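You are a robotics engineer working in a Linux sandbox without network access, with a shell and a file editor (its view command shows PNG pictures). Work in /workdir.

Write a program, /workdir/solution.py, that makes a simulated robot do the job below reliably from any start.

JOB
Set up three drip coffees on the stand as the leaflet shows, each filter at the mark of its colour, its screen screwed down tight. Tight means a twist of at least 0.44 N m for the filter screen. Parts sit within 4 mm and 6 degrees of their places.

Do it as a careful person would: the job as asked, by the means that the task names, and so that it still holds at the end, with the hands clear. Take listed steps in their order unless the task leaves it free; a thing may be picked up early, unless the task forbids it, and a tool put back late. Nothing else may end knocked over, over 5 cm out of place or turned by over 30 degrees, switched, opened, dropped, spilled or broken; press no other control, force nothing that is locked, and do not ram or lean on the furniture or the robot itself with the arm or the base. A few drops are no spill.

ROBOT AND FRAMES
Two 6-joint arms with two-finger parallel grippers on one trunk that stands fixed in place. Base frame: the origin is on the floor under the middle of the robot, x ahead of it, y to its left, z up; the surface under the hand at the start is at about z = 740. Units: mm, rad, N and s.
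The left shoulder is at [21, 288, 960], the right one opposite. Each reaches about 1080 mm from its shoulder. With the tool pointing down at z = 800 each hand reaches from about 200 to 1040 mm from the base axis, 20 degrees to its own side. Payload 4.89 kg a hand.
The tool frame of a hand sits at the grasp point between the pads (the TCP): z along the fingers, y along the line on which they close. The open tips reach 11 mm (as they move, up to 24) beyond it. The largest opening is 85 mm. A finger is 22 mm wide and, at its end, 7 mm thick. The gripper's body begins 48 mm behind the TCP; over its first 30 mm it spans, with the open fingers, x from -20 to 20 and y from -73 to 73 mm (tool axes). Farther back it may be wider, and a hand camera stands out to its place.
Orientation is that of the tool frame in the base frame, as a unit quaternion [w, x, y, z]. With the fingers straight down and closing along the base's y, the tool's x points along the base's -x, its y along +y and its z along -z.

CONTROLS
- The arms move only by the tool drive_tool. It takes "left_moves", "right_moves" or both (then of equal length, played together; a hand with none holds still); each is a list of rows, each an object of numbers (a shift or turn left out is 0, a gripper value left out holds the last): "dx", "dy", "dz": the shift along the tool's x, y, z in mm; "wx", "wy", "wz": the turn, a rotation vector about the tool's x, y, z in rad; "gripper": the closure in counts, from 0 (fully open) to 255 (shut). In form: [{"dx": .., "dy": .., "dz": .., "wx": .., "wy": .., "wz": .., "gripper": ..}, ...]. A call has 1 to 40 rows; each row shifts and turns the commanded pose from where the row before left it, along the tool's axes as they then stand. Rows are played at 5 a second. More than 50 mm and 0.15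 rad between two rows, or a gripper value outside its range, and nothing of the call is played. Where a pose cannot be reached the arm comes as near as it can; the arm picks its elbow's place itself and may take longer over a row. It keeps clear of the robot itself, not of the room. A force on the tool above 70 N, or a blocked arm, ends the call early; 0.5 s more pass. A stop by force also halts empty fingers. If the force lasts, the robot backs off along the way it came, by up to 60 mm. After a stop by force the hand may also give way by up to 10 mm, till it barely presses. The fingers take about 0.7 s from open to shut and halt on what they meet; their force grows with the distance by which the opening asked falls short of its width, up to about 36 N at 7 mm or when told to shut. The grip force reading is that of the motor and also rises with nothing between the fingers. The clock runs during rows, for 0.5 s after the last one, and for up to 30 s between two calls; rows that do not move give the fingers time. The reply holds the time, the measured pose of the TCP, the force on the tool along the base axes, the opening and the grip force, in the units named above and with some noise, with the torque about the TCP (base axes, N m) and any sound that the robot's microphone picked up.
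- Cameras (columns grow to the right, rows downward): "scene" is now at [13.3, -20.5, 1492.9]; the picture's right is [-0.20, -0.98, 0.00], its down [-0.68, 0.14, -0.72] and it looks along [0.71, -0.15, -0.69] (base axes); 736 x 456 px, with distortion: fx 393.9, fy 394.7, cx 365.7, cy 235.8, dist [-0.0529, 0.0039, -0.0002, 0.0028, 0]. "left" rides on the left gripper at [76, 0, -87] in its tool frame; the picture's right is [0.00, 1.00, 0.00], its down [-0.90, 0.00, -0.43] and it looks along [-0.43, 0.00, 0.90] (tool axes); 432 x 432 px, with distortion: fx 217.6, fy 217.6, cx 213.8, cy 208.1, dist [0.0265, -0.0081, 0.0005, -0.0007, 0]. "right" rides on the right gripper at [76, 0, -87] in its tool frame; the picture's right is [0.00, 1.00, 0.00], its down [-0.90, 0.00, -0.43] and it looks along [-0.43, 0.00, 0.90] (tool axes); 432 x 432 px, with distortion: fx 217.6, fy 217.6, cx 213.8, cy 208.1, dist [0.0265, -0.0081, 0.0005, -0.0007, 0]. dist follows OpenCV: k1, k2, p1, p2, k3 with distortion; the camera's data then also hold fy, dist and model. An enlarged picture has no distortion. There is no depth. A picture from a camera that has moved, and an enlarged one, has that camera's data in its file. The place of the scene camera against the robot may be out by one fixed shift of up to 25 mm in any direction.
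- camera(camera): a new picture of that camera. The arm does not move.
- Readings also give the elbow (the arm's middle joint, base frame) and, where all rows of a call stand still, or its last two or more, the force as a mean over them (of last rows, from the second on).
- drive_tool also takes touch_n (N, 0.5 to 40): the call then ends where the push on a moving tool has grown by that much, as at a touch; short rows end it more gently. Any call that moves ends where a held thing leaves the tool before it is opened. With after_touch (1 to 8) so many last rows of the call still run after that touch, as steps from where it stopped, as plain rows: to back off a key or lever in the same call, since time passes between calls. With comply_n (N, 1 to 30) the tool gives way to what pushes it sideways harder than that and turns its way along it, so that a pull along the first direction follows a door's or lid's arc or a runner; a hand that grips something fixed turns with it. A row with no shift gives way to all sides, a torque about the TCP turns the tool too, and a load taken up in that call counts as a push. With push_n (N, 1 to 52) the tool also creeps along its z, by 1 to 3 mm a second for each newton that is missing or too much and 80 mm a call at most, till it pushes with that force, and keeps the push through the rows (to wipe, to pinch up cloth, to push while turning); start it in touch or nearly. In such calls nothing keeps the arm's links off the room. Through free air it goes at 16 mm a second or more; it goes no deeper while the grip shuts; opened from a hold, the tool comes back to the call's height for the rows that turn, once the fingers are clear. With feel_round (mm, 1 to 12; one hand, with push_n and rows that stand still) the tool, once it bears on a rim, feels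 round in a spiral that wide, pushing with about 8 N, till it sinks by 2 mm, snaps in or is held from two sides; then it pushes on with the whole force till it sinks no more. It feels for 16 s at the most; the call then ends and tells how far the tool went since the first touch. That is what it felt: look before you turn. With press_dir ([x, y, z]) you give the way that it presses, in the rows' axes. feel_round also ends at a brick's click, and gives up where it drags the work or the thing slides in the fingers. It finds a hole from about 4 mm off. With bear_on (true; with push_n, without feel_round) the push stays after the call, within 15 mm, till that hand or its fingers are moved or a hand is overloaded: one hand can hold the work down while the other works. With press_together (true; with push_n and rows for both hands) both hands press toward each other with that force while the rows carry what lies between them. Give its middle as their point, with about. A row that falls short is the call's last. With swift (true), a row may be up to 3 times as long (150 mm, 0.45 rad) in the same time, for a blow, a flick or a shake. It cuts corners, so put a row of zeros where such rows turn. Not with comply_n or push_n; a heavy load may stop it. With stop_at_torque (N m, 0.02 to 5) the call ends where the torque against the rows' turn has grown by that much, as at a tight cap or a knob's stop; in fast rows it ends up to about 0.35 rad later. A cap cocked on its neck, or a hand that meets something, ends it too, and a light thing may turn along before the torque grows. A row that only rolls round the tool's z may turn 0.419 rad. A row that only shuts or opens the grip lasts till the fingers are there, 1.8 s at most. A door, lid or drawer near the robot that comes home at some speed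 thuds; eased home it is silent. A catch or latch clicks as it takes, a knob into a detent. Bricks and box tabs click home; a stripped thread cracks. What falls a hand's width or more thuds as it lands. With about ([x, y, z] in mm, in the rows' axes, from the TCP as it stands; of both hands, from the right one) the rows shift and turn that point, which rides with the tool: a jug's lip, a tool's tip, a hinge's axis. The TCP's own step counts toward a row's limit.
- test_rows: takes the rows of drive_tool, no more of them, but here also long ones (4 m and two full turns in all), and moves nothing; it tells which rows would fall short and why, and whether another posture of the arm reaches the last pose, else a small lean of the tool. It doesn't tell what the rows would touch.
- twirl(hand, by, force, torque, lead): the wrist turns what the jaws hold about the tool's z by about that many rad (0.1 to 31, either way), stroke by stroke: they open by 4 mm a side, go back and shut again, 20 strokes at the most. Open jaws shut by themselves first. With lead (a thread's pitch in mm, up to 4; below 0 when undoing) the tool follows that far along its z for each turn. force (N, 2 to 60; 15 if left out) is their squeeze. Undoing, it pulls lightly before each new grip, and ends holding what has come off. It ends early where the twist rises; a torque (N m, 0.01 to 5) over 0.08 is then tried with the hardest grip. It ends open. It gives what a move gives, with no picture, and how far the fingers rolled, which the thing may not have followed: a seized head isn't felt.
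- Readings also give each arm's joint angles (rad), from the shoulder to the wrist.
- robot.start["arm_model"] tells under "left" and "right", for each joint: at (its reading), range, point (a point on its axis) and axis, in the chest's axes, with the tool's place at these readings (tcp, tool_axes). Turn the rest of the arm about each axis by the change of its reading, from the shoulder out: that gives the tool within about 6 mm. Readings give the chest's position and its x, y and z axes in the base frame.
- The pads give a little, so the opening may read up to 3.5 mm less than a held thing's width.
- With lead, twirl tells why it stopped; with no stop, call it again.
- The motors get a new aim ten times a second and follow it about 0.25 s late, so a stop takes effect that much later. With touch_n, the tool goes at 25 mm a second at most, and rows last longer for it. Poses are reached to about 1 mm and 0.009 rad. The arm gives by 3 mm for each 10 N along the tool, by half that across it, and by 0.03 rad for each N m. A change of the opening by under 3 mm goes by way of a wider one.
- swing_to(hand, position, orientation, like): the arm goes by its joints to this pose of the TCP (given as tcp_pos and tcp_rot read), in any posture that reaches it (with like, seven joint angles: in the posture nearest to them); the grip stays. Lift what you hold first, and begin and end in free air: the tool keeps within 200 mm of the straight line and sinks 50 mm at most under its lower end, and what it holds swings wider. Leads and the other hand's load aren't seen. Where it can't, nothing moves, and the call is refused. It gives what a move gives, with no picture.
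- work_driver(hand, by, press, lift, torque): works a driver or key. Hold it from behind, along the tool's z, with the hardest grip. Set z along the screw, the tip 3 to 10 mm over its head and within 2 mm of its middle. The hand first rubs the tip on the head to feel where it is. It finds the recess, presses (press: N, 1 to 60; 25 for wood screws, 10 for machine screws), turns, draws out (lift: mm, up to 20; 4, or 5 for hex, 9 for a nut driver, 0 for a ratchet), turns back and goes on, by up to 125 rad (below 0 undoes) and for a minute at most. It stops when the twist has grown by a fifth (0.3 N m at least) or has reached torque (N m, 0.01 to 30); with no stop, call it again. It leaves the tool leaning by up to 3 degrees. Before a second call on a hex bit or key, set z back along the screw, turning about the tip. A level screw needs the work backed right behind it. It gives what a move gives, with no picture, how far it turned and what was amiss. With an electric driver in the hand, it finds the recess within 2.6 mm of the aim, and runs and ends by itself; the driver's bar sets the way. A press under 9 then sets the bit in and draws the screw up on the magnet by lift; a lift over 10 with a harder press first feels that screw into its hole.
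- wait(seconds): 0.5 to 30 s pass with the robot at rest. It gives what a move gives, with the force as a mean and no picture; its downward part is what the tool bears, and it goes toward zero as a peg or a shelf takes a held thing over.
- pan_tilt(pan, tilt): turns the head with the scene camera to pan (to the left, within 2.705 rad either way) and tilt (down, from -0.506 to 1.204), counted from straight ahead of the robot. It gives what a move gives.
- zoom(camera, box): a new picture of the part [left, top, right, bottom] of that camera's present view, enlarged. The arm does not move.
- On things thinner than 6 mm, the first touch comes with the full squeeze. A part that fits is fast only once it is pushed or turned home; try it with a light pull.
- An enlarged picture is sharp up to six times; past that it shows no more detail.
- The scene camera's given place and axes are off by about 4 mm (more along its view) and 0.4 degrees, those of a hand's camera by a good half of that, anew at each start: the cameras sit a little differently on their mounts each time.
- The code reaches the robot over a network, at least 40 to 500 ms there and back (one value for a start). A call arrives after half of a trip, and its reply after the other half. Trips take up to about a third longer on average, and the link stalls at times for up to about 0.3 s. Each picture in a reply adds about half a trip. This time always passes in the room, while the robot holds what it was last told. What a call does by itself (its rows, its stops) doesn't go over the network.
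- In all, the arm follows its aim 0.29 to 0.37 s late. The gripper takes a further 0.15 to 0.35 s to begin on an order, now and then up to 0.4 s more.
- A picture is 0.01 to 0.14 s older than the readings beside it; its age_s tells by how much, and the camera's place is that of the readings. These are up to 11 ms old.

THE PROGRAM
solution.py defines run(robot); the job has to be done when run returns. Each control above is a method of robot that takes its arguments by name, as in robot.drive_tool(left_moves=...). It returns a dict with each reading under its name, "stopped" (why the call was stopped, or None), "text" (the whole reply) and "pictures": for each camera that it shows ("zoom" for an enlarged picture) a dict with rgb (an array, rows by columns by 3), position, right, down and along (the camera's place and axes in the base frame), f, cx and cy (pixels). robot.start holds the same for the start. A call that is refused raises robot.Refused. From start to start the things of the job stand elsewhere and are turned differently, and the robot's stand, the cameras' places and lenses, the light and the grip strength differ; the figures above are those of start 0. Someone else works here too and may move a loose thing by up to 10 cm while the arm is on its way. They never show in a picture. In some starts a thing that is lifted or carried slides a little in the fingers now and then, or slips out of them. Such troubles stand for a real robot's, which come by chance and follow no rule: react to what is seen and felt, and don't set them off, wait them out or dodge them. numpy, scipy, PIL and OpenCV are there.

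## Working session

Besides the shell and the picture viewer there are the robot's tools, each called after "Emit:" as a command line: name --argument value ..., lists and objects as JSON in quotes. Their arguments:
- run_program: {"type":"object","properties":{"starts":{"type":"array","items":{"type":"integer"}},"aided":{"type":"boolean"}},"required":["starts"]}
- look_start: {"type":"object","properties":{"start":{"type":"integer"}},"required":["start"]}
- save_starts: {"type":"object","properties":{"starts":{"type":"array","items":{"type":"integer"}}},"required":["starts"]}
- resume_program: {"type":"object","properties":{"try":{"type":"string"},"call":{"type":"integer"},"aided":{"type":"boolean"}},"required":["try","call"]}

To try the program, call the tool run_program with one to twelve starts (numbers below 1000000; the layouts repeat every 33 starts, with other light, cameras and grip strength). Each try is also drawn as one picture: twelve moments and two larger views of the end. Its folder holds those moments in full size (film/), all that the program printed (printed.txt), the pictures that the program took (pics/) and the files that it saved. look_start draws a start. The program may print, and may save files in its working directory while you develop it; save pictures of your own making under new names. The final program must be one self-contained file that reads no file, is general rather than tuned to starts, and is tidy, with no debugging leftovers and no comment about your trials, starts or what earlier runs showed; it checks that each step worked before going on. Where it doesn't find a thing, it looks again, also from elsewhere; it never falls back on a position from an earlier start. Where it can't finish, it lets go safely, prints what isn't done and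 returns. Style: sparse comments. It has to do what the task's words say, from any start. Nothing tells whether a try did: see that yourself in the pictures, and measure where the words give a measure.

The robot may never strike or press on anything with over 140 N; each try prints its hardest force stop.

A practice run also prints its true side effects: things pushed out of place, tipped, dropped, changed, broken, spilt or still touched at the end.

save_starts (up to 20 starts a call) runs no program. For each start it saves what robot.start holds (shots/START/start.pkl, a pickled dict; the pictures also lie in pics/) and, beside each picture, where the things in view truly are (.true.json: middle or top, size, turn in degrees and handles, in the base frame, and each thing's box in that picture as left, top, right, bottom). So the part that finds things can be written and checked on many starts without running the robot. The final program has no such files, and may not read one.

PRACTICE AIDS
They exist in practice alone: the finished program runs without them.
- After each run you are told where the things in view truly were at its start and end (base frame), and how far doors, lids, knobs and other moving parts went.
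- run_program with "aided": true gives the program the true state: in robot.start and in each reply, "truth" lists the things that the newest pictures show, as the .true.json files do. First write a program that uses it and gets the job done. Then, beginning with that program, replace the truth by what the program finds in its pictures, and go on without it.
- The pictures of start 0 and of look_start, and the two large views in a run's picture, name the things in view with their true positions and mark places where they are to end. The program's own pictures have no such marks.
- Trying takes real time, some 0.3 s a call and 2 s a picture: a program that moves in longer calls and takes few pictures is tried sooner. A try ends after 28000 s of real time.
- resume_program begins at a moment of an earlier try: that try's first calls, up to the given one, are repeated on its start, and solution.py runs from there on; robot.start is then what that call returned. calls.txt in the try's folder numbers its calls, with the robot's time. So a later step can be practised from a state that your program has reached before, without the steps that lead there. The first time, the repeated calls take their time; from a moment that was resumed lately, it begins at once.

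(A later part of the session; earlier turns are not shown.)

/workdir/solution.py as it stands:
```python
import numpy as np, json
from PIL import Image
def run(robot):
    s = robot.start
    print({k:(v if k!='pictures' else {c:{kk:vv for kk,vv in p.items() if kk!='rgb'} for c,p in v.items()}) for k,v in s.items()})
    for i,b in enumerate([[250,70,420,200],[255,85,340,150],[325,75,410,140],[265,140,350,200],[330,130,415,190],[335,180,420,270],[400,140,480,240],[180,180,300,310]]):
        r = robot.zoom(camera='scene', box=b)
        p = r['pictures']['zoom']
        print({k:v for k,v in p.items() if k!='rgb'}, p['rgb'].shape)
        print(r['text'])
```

View /workdir/pics/m0.png

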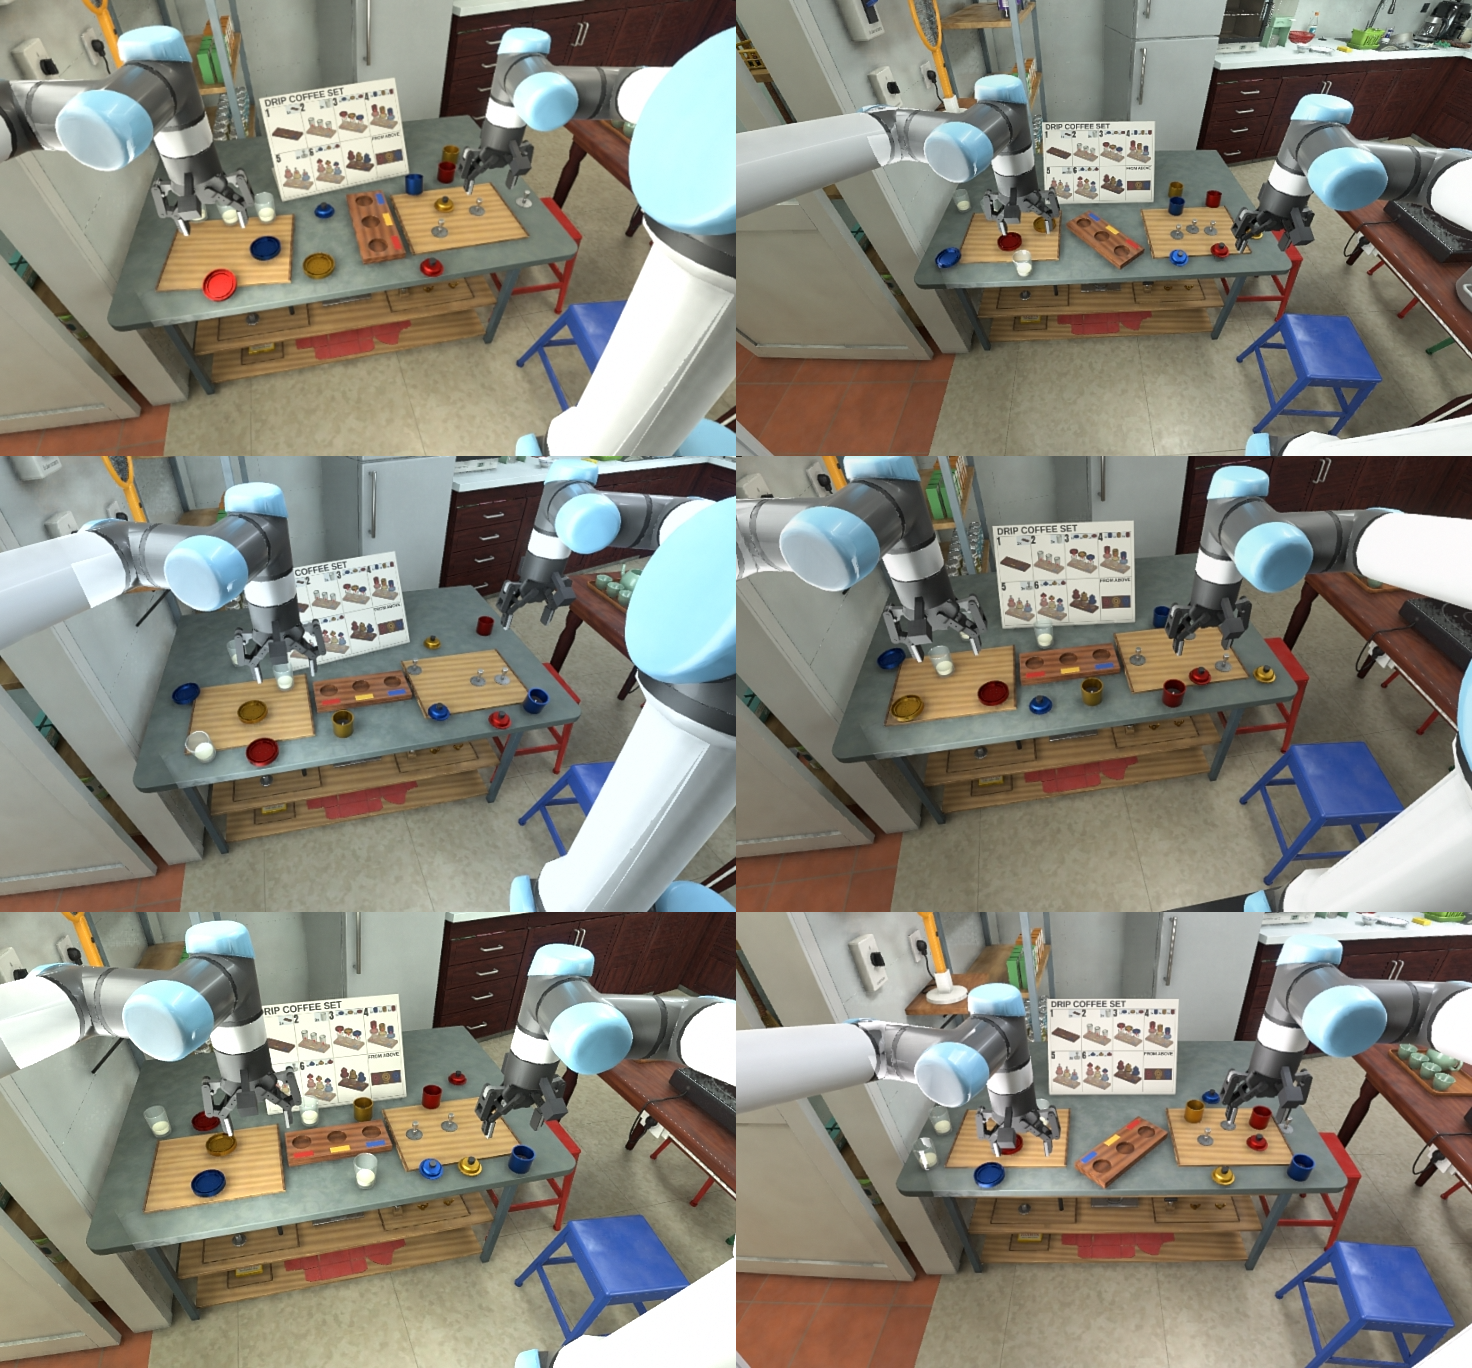

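View /workdir/pics/m6.png

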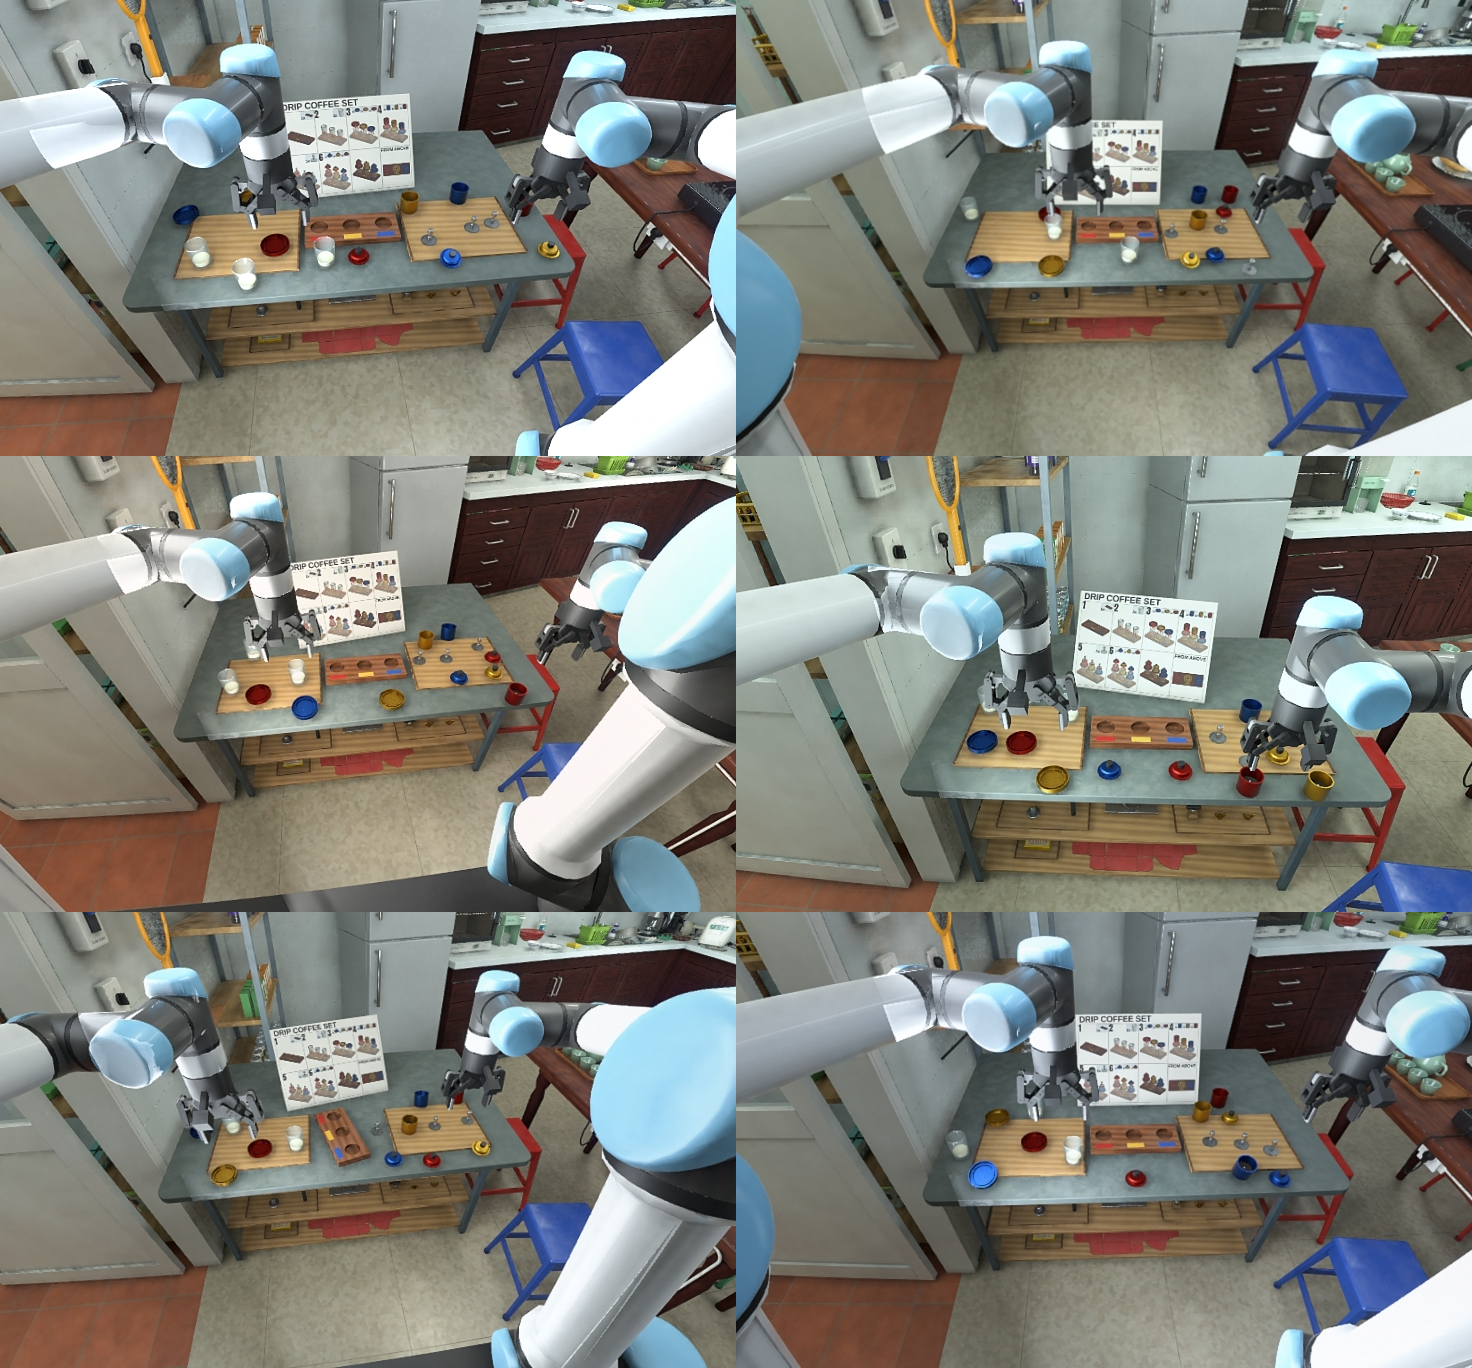

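View /workdir/pics/m12.png

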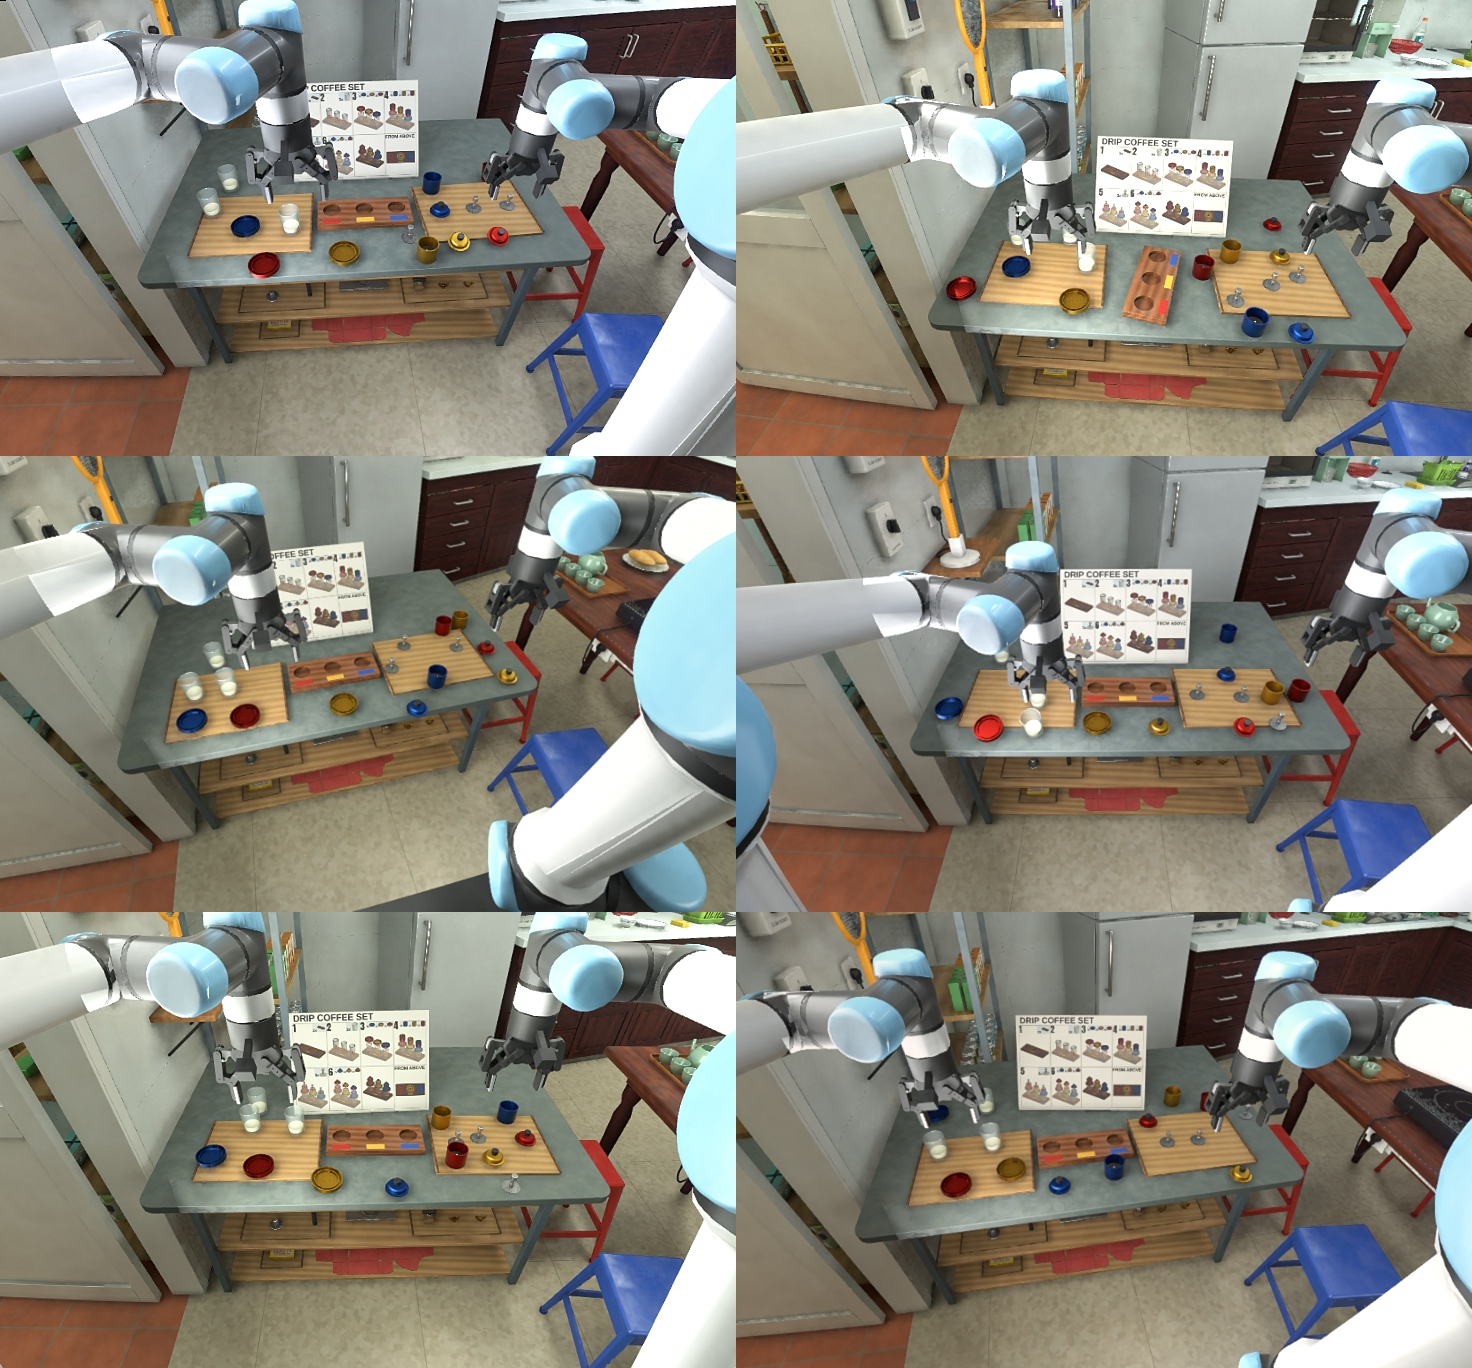

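```bash
cd /workdir; cat > stats.py <<'E'
import json,glob,pickle,sys
import numpy as np
from collections import defaultdict
D=defaultdict(list)
for s in range(20):
    th={}
    for c in ['scene','left','right']:
        for t in json.load(open(f'shots/{s}/pics/000_{c}.true.json'))['things']:
            th[(t['name'],tuple(t['centre']))]=t
    L=list(th.values())
    st=[t for t in L if 'stand' in t['name']][0]
    P=[t for t in L if 'stand' not in t['name']]
    md=min((np.hypot(*(np.array(a['centre'][:2])-b['centre'][:2]))-a['size'][1]/2-b['size'][1]/2,a['name'],b['name']) for a in P for b in P if a is not b)
    print(s,len(L),st['centre'],st['yaw'],'mingap',round(md[0]),md[1:],[ (t['name'].split()[-1],t['tilt']) for t in L if t['tilt']>0])
    for t in L: D[t['name'].split()[-1]].append(t['centre']+[t['tilt']])
for k,v in D.items():
    v=np.array(v); print(k,v.min(0),v.max(0))
d=pickle.load(open('shots/0/start.pkl','rb'))
print(json.dumps(d['arm_model']))
E
python3 stats.py; python3 -c "import cv2,scipy,numpy;print(cv2.__version__,scipy.__version__,numpy.__version__)"; pip list 2>/dev/null | head -40; which gcc g++
```

```text
0 16 [817.0, -193.0, 752.0] 0.0 mingap 45 ('filter screen', 'gold filter lid') [('glass', 14), ('saucer', 20), ('cup', 17)]
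1 16 [827.0, -67.0, 752.0] 39.0 mingap 18 ('filter screen', 'filter screen') [('cup', 12), ('saucer', 7), ('lid', 14)]
2 16 [825.0, -170.0, 752.0] -90.0 mingap 31 ('filter screen', 'filter screen') [('saucer', 1), ('glass', 14), ('saucer', 7), ('cup', 10)]
3 16 [825.0, -70.0, 752.0] -90.0 mingap 39 ('filter screen', 'red filter lid') [('saucer', 6)]
4 16 [825.0, -120.0, 752.0] -90.0 mingap 44 ('blue filter lid', 'gold filter lid') [('lid', 3), ('lid', 13)]
5 16 [796.0, -75.0, 752.0] 137.0 mingap 35 ('filter screen', 'red filter cup') [('saucer', 1)]
6 16 [825.0, -70.0, 752.0] -90.0 mingap 23 ('filter screen', 'filter screen') [('saucer', 7), ('lid', 16)]
7 16 [875.0, -70.0, 752.0] -90.0 mingap 27 ('blue filter lid', 'gold filter lid') [('saucer', 1), ('lid', 15), ('saucer', 1)]
8 16 [825.0, -120.0, 752.0] -90.0 mingap 29 ('filter screen', 'red filter lid') [('glass', 20), ('saucer', 12), ('cup', 13)]
9 16 [875.0, -70.0, 752.0] -90.0 mingap 25 ('blue drip saucer', 'red drip saucer') []
10 16 [860.0, -46.0, 752.0] -165.0 mingap 37 ('milk glass', 'milk glass') [('cup', 12), ('saucer', 1), ('lid', 14), ('cup', 13), ('lid', 8)]
11 16 [825.0, -120.0, 752.0] -90.0 mingap 40 ('gold filter cup', 'gold filter lid') [('glass', 10), ('saucer', 21), ('cup', 13)]
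12 16 [875.0, -70.0, 752.0] -90.0 mingap 32 ('filter screen', 'gold filter cup') [('cup', 11), ('lid', 18), ('lid', 14)]
13 16 [784.0, -104.0, 752.0] -13.0 mingap 31 ('filter screen', 'gold filter lid') [('glass', 13)]
14 16 [825.0, -120.0, 752.0] -90.0 mingap 27 ('gold filter cup', 'red filter cup') []
15 16 [825.0, -70.0, 752.0] -90.0 mingap 32 ('filter screen', 'gold filter cup') [('glass', 13), ('saucer', 14), ('lid', 15)]
16 16 [883.0, -71.0, 752.0] -91.0 mingap 26 ('filter screen', 'filter screen') [('saucer', 7)]
17 16 [825.0, -120.0, 752.0] -90.0 mingap 50 ('filter screen', 'filter screen') [('cup', 11)]
18 16 [875.0, -70.0, 752.0] -90.0 mingap 29 ('filter screen', 'gold filter lid') [('saucer', 15), ('lid', 14)]
19 16 [825.0, -70.0, 752.0] -90.0 mingap 45 ('filter screen', 'gold filter lid') [('lid', 17)]
stand [ 784. -193.  752.    0.] [883. -46. 752.   0.]
glass [ 654. -164.  776.    0.] [1120.  467.  784.   20.]
saucer [ 654. -186.  749.    0.] [1076.  451.  757.   21.]
cup [ 632. -660.  765.    0.] [1123.  -95.  773.   17.]
lid [ 618. -635.  758.    0.] [1078.   19.  766.   18.]
screen [ 695. -669.  761.    0.] [ 915. -178.  769.    0.]
{"left": {"at": [0.28414, 0.14085, 0.0, 1.64969, 1.79088, 1.57062, 0.28431], "range": [[-2.96706, 2.96706], [-1.65806, 1.95477], [0.0, 0.0], [0.03491, 2.86234], [-1.15192, 4.76475], [-2.96706, 2.96706], [-3.05433, 3.05433]], "point": [[60.0, 420.0, 0.0], [21.3, 287.5, 0.0], [21.3, 287.5, 0.0], [115.3, 396.5, 420.8], [482.6, 289.3, 335.4], [446.9, 167.4, 335.4], [543.0, 139.3, 235.4]], "axis": [[0.0, 0.0, -1.0], [0.2804, 0.9599, 0.0], [0.0, 0.0, 0.0], [0.2804, 0.9599, 0.0], [-0.2804, -0.9599, 0.0], [0.9599, -0.2804, 0.0003], [-0.0003, 0.0003, 1.0]], "slides": [false, false, false, false, false, false, false], "tcp": [543.0, 139.3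, 93.4], "tool_axes": [[-1.0, -0.0002, -0.0003], [-0.0002, 1.0, -0.0003], [0.0003, -0.0003, -1.0]]}, "right": {"at": [-0.19775, 0.18117, 0.0, 1.75196, 1.9333, 1.5708, -0.19775], "range": [[-2.96706, 2.96706], [-1.65806, 1.95477], [0.0, 0.0], [0.03491, 2.86234], [-1.15192, 4.76475], [-2.96706, 2.96706], [-3.05433, 3.05433]], "point": [[60.0, -420.0, 0.0], [87.1, -284.7, 0.0], [87.1, -284.7, 0.0], [136.5, -428.2, 418.0], [495.9, -500.2, 279.0], [520.8, -375.7, 279.0], [618.9, -395.3, 179.1]], "axis": [[0.0, 0.0, 1.0], [0.1964, 0.9805, 0.0], [0.0, 0.0, 0.0], [0.1964, 0.9805, 0.0], [-0.1964, -0.9805, 0.0], [-0.9805, 0.1964, 0.0], [0.0, 0.0, -1.0]], "slides": [false, false, false, false, false, false, false], "tcp": [618.9, -395.3, 37.0], "tool_axes": [[-1.0, 0.0, 0.0], [0.0, 1.0, 0.0], [0.0, 0.0, -1.0]]}}
4.12.0 1.16.1 2.3.5which: no gcc in (/usr/local/sbin:/usr/local/bin:/usr/sbin:/usr/bin:/sbin:/bin)
which: no g++ in (/usr/local/sbin:/usr/local/bin:/usr/sbin:/usr/bin:/sbin:/bin)
```

```bash
mkdir -p /workdir/dev; cd /workdir; cat > dev/x0.py <<'E'
import numpy as np, json, pickle, time
from scipy.spatial.transform import Rotation as Rot
def q2R(q): return Rot.from_quat([q[1],q[2],q[3],q[0]]).as_matrix()
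def R2q(R):
    q=Rot.from_matrix(R).as_quat(); return [float(q[3]),float(q[0]),float(q[1]),float(q[2])]
def rv(v): return Rot.from_rotvec(v).as_matrix()
DOWN=np.diag([-1.,1,-1])
def ori(yaw=0,lean=0):
    # yaw about z, lean: fingers tip forward (deg)
    return rv([0,0,np.radians(yaw)])@rv([0,-np.radians(lean),0])@DOWN
CAMP=np.array([76.,0,-87]); CAMA=np.array([-0.428,0,0.9036])
class Rob:
    def __init__(s,robot):
        s.r=robot; s.last=dict(robot.start); s.truth=robot.start.get('truth')
    def upd(s,r):
        s.last.update(r); return r
    def pose(s,h): return np.array(s.last[h+'_tcp_pos']),q2R(s.last[h+'_tcp_rot'])
    def rows(s,p0,R0,p,R,step=40,astep=0.13):
        w=Rot.from_matrix(R0.T@R).as_rotvec()
        n=max(1,int(np.ceil(max(np.linalg.norm(p-p0)/step,np.linalg.norm(w)/astep))))
        out=[];Rc=R0
        for i in range(n):
            d=Rc.T@(p-p0)/n
            out.append(dict(dx=float(d[0]),dy=float(d[1]),dz=float(d[2]),wx=float(w[0]/n),wy=float(w[1]/n),wz=float(w[2]/n)))
            Rc=Rc@rv(w/n)
        return out
    def drive(s,h,rows,**kw):
        for i in range(0,len(rows),40):
            r=s.upd(s.r.drive_tool(**{h+'_moves':rows[i:i+40]},**kw))
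            if r['stopped']: print('  stopped',r['stopped']); break
        return r
    def move(s,h,p,R=None,step=40,grip=None,**kw):
        p0,R0=s.pose(h); R=R0 if R is None else R
        rows=s.rows(p0,R0,np.array(p,float),R,step)
        if grip is not None: rows[0]['gripper']=grip
        r=s.drive(h,rows,**kw)
        p1,R1=s.pose(h)
        print(h,'move',np.round(p,1),'err',np.round(p1-p,1),round(float(np.degrees(np.linalg.norm(Rot.from_matrix(R.T@R1).as_rotvec()))),2),'F',r[h+'_ft_force'],'T',r[h+'_wrist_torque'],'open',r[h+'_opening'],'t',r['t'])
        return r
    def grip(s,h,g,n=1):
        r=s.drive(h,[dict(gripper=g)]*n); print(h,'grip',g,r[h+'_opening'],r[h+'_finger_force'],r[h+'_ft_force'],r['t']); return r
    def cam(s,c):
        r=s.r.camera(camera=c); s.truth=r.get('truth'); return r['pictures'][c]
    def zoom_at(s,c,P,rad):
        if c=='scene':
            k=s.scene if hasattr(s,'scene') else s.r.start['pictures']['scene']
            pos,rt,dn,al=k['position'],k['right'],k['down'],k['along']
        else:
            k=s.r.start['pictures'][c]; p,R=s.pose(c)
            pos=p+R@CAMP; al=R@CAMA; rt=R[:,1]; dn=np.cross(al,rt)
        v=np.array(P)-pos; z=v@al
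        u=k['cx']+k['f']*(v@rt)/z; w=k['cy']+k['f']*(v@dn)/z; r=k['f']*rad/z
        H,W=k['rgb'].shape[:2]
        box=[int(max(0,u-r)),int(max(0,w-r)),int(min(W,u+r)),int(min(H,w+r))]
        rr=s.r.zoom(camera=c,box=box); s.truth=rr.get('truth')
        return rr['pictures']['zoom']
    def view(s,h,P,R,dist,rad,off=0):
        a=R@rv([0,np.radians(off),0])@CAMA
        c=np.array(P)-a*dist
        s.move(h,c-R@CAMP,R)
        return s.zoom_at(h,P,rad)
def find(tr,name): return [np.array(t['centre']) for t in tr if t['name']==name]
E
cat dev/x0.py > solution.py; cat >> solution.py <<'E'
def run(robot):
    B=Rob(robot); tr=B.truth
    cup=np.array([692,-116,765.]); lid=np.array([687,19,758.]); scr=np.array([741,-493,769.]); gl=np.array([858,272,784.]); sau=np.array([739,136,757.])
    t=time.time()
    r=B.move('right',[500,-300,1000]); print(r['text']); print(r.keys(), r['pictures'].keys(),time.time()-t)
    cup=np.array([650,-318,765.])
    B.view('right',cup,ori(0,0),200,45,25)
    B.view('right',cup,ori(0,20),220,45,0)
    B.view('right',cup,ori(0,50),240,45,0)
    B.move('right',[600,-450,950],ori(0,0))
    B.view('right',scr,ori(0,0),200,35,25)
    B.view('right',scr,ori(0,20),220,35,0)
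    B.view('right',scr,ori(0,50),260,35,0)
    lid=np.array([689,-591,758.])
    B.view('right',lid,ori(0,50),240,40,0)
    B.view('right',lid,ori(0,20),220,40,0)
    B.view('right',lid,ori(0,0),200,40,25)
    B.move('right',[500,-500,1000],ori(0,0))
    B.view('left',sau,ori(0,0),200,50,25)
    B.view('left',sau,ori(0,20),220,50,0)
    B.view('left',sau,ori(0,50),240,50,0)
    B.view('left',gl,ori(0,50),260,50,0)
    B.view('left',gl,ori(0,20),220,50,0)
    B.view('left',gl,ori(0,0),220,50,25)
    B.view('left',[825,-70,764],ori(0,0),300,150,10)
    B.cam('left')
    print(time.time()-t)
E
```

```text
(no output)
```

Emit:
run_program --starts '[3]' --aided true

```text
start 3: the program ran to its end; ended at 38 s after 36 calls; force stops 0; side effects: none; picture: runs/003_start3/film.png
truly, at the start (base frame, mm): coffee stand middle [825.0, -70.0, 752.0], turned -90.0 degrees; milk glass middle [1020.0, 222.0, 776.0], turned 105.0 degrees; red drip saucer middle [739.0, 136.0, 757.0], turned -174.0 degrees; red filter cup middle [650.0, -318.0, 765.0], turned -58.0 degrees; red filter lid middle [707.0, -411.0, 766.0], turned 77.0 degrees; milk glass middle [858.0, 272.0, 784.0], turned -179.0 degrees; gold drip saucer middle [727.0, 353.0, 757.0], turned 59.0 degrees; gold filter cup middle [692.0, -116.0, 765.0], turned 0.0 degrees; gold filter lid middle [689.0, -591.0, 758.0], turned 6.0 degrees; milk glass middle [940.0, -12.0, 776.0], turned 172.0 degrees; blue drip saucer middle [940.0, 436.0, 752.0], turned -91.0 degrees; blue filter cup middle [970.0, -380.0, 765.0], turned 14.0 degrees; blue filter lid middle [687.0, 19.0, 758.0], turned -160.0 degrees; filter screen middle [809.0, -264.0, 769.0], turned -78.0 degrees; filter screen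 middle [892.0, -442.0, 769.0], turned -50.0 degrees; filter screen middle [741.0, -493.0, 769.0], turned -37.0 degrees
truly, at the end (base frame, mm): coffee stand middle [825.0, -70.0, 752.0], turned -90.0 degrees; milk glass middle [1020.0, 222.0, 776.0], turned 105.0 degrees; red drip saucer middle [739.0, 136.0, 757.0], turned -174.0 degrees; red filter cup middle [650.0, -318.0, 765.0], turned -58.0 degrees; red filter lid middle [707.0, -411.0, 766.0], turned 77.0 degrees; milk glass middle [858.0, 272.0, 784.0], turned -179.0 degrees; gold filter cup middle [692.0, -116.0, 765.0], turned 0.0 degrees; gold filter lid middle [689.0, -591.0, 758.0], turned 6.0 degrees; milk glass middle [940.0, -12.0, 776.0], turned 172.0 degrees; blue drip saucer middle [940.0, 436.0, 752.0], turned -91.0 degrees; blue filter cup middle [970.0, -380.0, 765.0], turned 14.0 degrees; blue filter lid middle [687.0, 19.0, 758.0], turned -160.0 degrees; filter screen middle [809.0, -264.0, 769.0], turned -78.0 degrees; filter screen middle [892.0, -442.0, 769.0], turned -50.0 degrees; filter screen middle [741.0, -493.0, 769.0], turned -37.0 degrees; leaflet middle [1111.0, -102.0, 873.0], turned -96.0 degrees
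t_ft_force', 'left_wrist_torque', 'left_opening', 'left_finger_force', 'left_joint angles', 'left_elbow', 'right_tcp_pos', 'right_tcp_rot', 'right_ft_force', 'right_wrist_torque', 'right_opening', 'right_finger_force', 'right_joint angles', 'right_elbow', "right joints allow a turn about the tool's z of", 'chest position', 'chest axes', 'head pan, tilt', 'truth', 'pictures']) dict_keys([]) 1.6706864833831787
right move [ 724.8 -318.   878. ] err [ 1.8 -0.3  0.2] 0.23 F [0.7, -0.6, -0.5] T [-0.02, -0.01, 0.0] open 85.0 t 3.7
right move [ 594.7 -318.   863.8] err [-0.8 -0.7 -1.2] 0.52 F [0.2, -0.2, -0.7] T [-0.04, 0.01, 0.0] open 85.0 t 5.5
right move [ 533.3 -318.   828. ] err [-0.6  1.   0.8] 0.33 F [0.4, 0.1, -0.3] T [0.01, 0.02, -0.01] open 85.0 t 7.2
right move [ 600 -450  950] err [-0.7 -0.6 -1.1] 0.2 F [0.2, -0.1, -0.7] T [0.04, -0.01, 0.0] open 85.0 t 9.6
right move [ 815.8 -493.   882. ] err [-0.7 -0.1  1.5] 0.34 F [-0.6, 1.3, 0.6] T [-0.01, 0.01, 0.03] open 85.0 t 11.5
right move [ 685.7 -493.   867.8] err [ 1.1  0.6 -0. ] 0.7 F [-0.3, -0.5, 0.3] T [0.03, 0.0, 0.0] open 85.0 t 13.0
right move [ 605.  -493.   837.1] err [ 0.9 -0.7 -1.3] 0.35 F [0.6, 0.0, 0.3] T [-0.01, -0.01, 0.01] open 85.0 t 14.6
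right move [ 572.3 -591.   821. ] err [ 1.   0.9 -0.3] 0.13 F [0.1, 0.5, -0.3] T [0.01, 0.03, 0.01] open 85.0 t 17.0
right move [ 633.7 -591.   856.8] err [-1.6 -0.3 -0.1] 0.31 F [-1.0, 0.4, -0.2] T [0.0, -0.01, 0.0] open 85.0 t 19.7
right move [ 763.8 -591.   871. ] err [-0.1  0.9 -1. ] 0.54 F [0.2, 0.1, 0.4] T [0.02, 0.0, -0.01] open 85.0 t 21.4
right move [ 500 -500 1000] err [ 0.6 -1.2  0.9] 0.11 F [0.9, 0.4, 0.6] T [0.0, 0.0, -0.02] open 85.0 t 24.0
left move [813.8 136.  870. ] err [ 0.1 -0.4 -0.7] 0.23 F [0.5, -1.3, 0.1] T [0.06, 0.01, 0.02] open 85.3 t 26.5
left move [683.7 136.  855.8] err [ 1.1  0.1 -3.1] 0.51 F [0.5, -0.1, -0.6] T [0.01, -0.01, 0.0] open 85.3 t 28.1
left move [622.3 136.  820. ] err [-0.8 -1.   2.8] 0.47 F [-0.1, -0.2, -0.5] T [-0.01, 0.0, -0.01] open 85.3 t 29.7
left move [722.  272.  852.1] err [-0.7  1.4  2. ] 0.13 F [0.0, 0.4, 0.4] T [-0.02, 0.0, 0.01] open 85.3 t 31.5
left move [802.7 272.  882.8] err [ 1.8  0.4 -0.1] 0.27 F [-0.5, 0.3, 0.3] T [-0.05, -0.02, 0.01] open 85.3 t 33.3
left move [932.7 272.  917. ] err [-2.6 -1.1 -0.6] 0.28 F [0.9, -0.7, -0.1] T [0.03, 0.01, -0.01] open 85.3 t 34.9
left move [821.6 -70.  966.3] err [17.8 56.  -7.3] 0.38 F [0.3, -0.5, 0.2] T [0.03, 0.01, 0.04] open 85.3 t 37.9
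60.13553786277771
```

```bash
cd /workdir; head -32 runs/003_start3/printed.txt; ls runs/003_start3/pics; head -20 runs/003_start3/calls.txt | cut -c1-300; cat > mont.py <<'E'
import sys,glob
from PIL import Image, ImageDraw
def mont(files,out,cols=3,scale=1.0):
    ims=[Image.open(f).convert('RGB') for f in files]
    w=int(max(i.width for i in ims)*scale);h=int(max(i.height for i in ims)*scale)
    rows=(len(ims)+cols-1)//cols
    M=Image.new('RGB',(w*cols,h*rows))
    for k,i in enumerate(ims):
        i=i.resize((int(i.width*scale),int(i.height*scale)),Image.LANCZOS)
        ImageDraw.Draw(i).text((3,3),files[k].split('/')[-1],fill=(255,255,0))
        M.paste(i,((k%cols)*w,(k//cols)*h))
    M.save(out)
if __name__=='__main__':
    mont(sys.argv[4:],sys.argv[1],int(sys.argv[2]),float(sys.argv[3]))
E
F=($(ls runs/003_start3/pics/*zoom.png)); python3 mont.py pics/a.png 3 1 ${F[@]:0:9};  python3 mont.py pics/b.png 3 1 ${F[@]:9:9} $(ls runs/003_start3/pics/*left.png | tail -1)
```

```text
right move [ 500 -300 1000] err [-0.5  1.   0.9] 0.0 F [0.1, -0.4, 0.7] T [-0.01, -0.02, -0.02] open 85.0 t 1.6
t: 1.6
left_tcp_pos: [541.3, 144.9, 1070.8]
left_tcp_rot: [0.0, 0.0, 1.0, 0.0]
left_ft_force: [0.4, 0.2, 0.4]
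left_wrist_torque: [-0.01, 0.02, -0.02]
left_opening: 85.3
left_finger_force: 0.0
left_joint angles: [0.274, 0.122, 0.0, 1.625, 1.749, 1.571, 0.276]
left_elbow: [108.6, 398.7, 1380.1]
right_tcp_pos: [499.5, -299.0, 1000.9]
right_tcp_rot: [0.0, 0.0, 1.0, 0.0]
right_ft_force: [0.1, -0.4, 0.7]
right_wrist_torque: [-0.01, -0.02, -0.02]
right_opening: 85.0
right_finger_force: 0.1
right_joint angles: [-0.03, -0.072, 0.0, 2.009, 1.939, 1.571, -0.03]
right_elbow: [31.6, -410.1, 1381.5]
right joints allow a turn about the tool's z of: [2.967, -2.967]
chest position: [0.0, -0.1, 960.0]
chest axes: [[1.0, 0.0, 0.0], [0.0, 1.0, 0.0], [0.0, 0.0, 1.0]]
head pan, tilt: [-0.176, 0.808]
dict_keys(['stopped', 'text', 't', 'left_tcp_pos', 'left_tcp_rot', 'left_ft_force', 'left_wrist_torque', 'left_opening', 'left_finger_force', 'left_joint angles', 'left_elbow', 'right_tcp_pos', 'right_tcp_rot', 'right_ft_force', 'right_wrist_torque', 'right_opening', 'right_finger_force', 'right_joint angles', 'right_elbow', "right joints allow a turn about the tool's z of", 'chest position', 'chest axes', 'head pan, tilt', 'truth', 'pictures']) dict_keys([]) 1.6706864833831787
right move [ 724.8 -318.   878. ] err [ 1.8 -0.3  0.2] 0.23 F [0.7, -0.6, -0.5] T [-0.02, -0.01, 0.0] open 85.0 t 3.7
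right move [ 594.7 -318.   863.8] err [-0.8 -0.7 -1.2] 0.52 F [0.2, -0.2, -0.7] T [-0.04, 0.01, 0.0] open 85.0 t 5.5
right move [ 533.3 -318.   828. ] err [-0.6  1.   0.8] 0.33 F [0.4, 0.1, -0.3] T [0.01, 0.02, -0.01] open 85.0 t 7.2
right move [ 600 -450  950] err [-0.7 -0.6 -1.1] 0.2 F [0.2, -0.1, -0.7] T [0.04, -0.01, 0.0] open 85.0 t 9.6
right move [ 815.8 -493.   882. ] err [-0.7 -0.1  1.5] 0.34 F [-0.6, 1.3, 0.6] T [-0.01, 0.01, 0.03] open 85.0 t 11.5
right move [ 685.7 -493.   867.8] err [ 1.1  0.6 -0. ] 0.7 F [-0.3, -0.5, 0.3] T [0.03, 0.0, 0.0] open 85.0 t 13.0
right move [ 605.  -493.   837.1] err [ 0.9 -0.7 -1.3] 0.35 F [0.6, 0.0, 0.3] T [-0.01, -0.01, 0.01] open 85.0 t 14.6
right move [ 572.3 -591.   821. ] err [ 1.   0.9 -0.3] 0.13 F [0.1, 0.5, -0.3] T [0.01, 0.03, 0.01] open 85.0 t 17.0
right move [ 633.7 -591.   856.8] err [-1.6 -0.3 -0.1] 0.31 F [-1.0, 0.4, -0.2] T [0.0, -0.01, 0.0] open 85.0 t 19.7
000_left.json
000_left.png
000_right.json
000_right.png
000_scene.json
000_scene.png
003_zoom.json
003_zoom.png
006_zoom.json
006_zoom.png
008_zoom.json
008_zoom.png
012_zoom.json
012_zoom.png
014_zoom.json
014_zoom.png
016_zoom.json
016_zoom.png
019_zoom.json
019_zoom.png
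021_zoom.json
021_zoom.png
023_zoom.json
023_zoom.png
027_zoom.json
027_zoom.png
029_zoom.json
029_zoom.png
032_zoom.json
032_zoom.png
034_zoom.json
034_zoom.png
036_zoom.json
036_zoom.png
039_zoom.json
039_zoom.png
041_zoom.json
041_zoom.png
042_left.json
042_left.png
1 1.6 s drive_tool
2 3.7 s drive_tool
3 3.8 s zoom
4 5.5 s drive_tool
5 5.5 s zoom
6 7.2 s drive_tool
7 7.2 s zoom
8 9.6 s drive_tool
9 11.5 s drive_tool
10 11.5 s zoom
11 13.0 s drive_tool
12 13.1 s zoom
13 14.6 s drive_tool
14 14.7 s zoom
15 17.0 s drive_tool
16 17.0 s zoom
17 19.7 s drive_tool
18 19.7 s zoom
19 21.4 s drive_tool
20 21.5 s zoom
```

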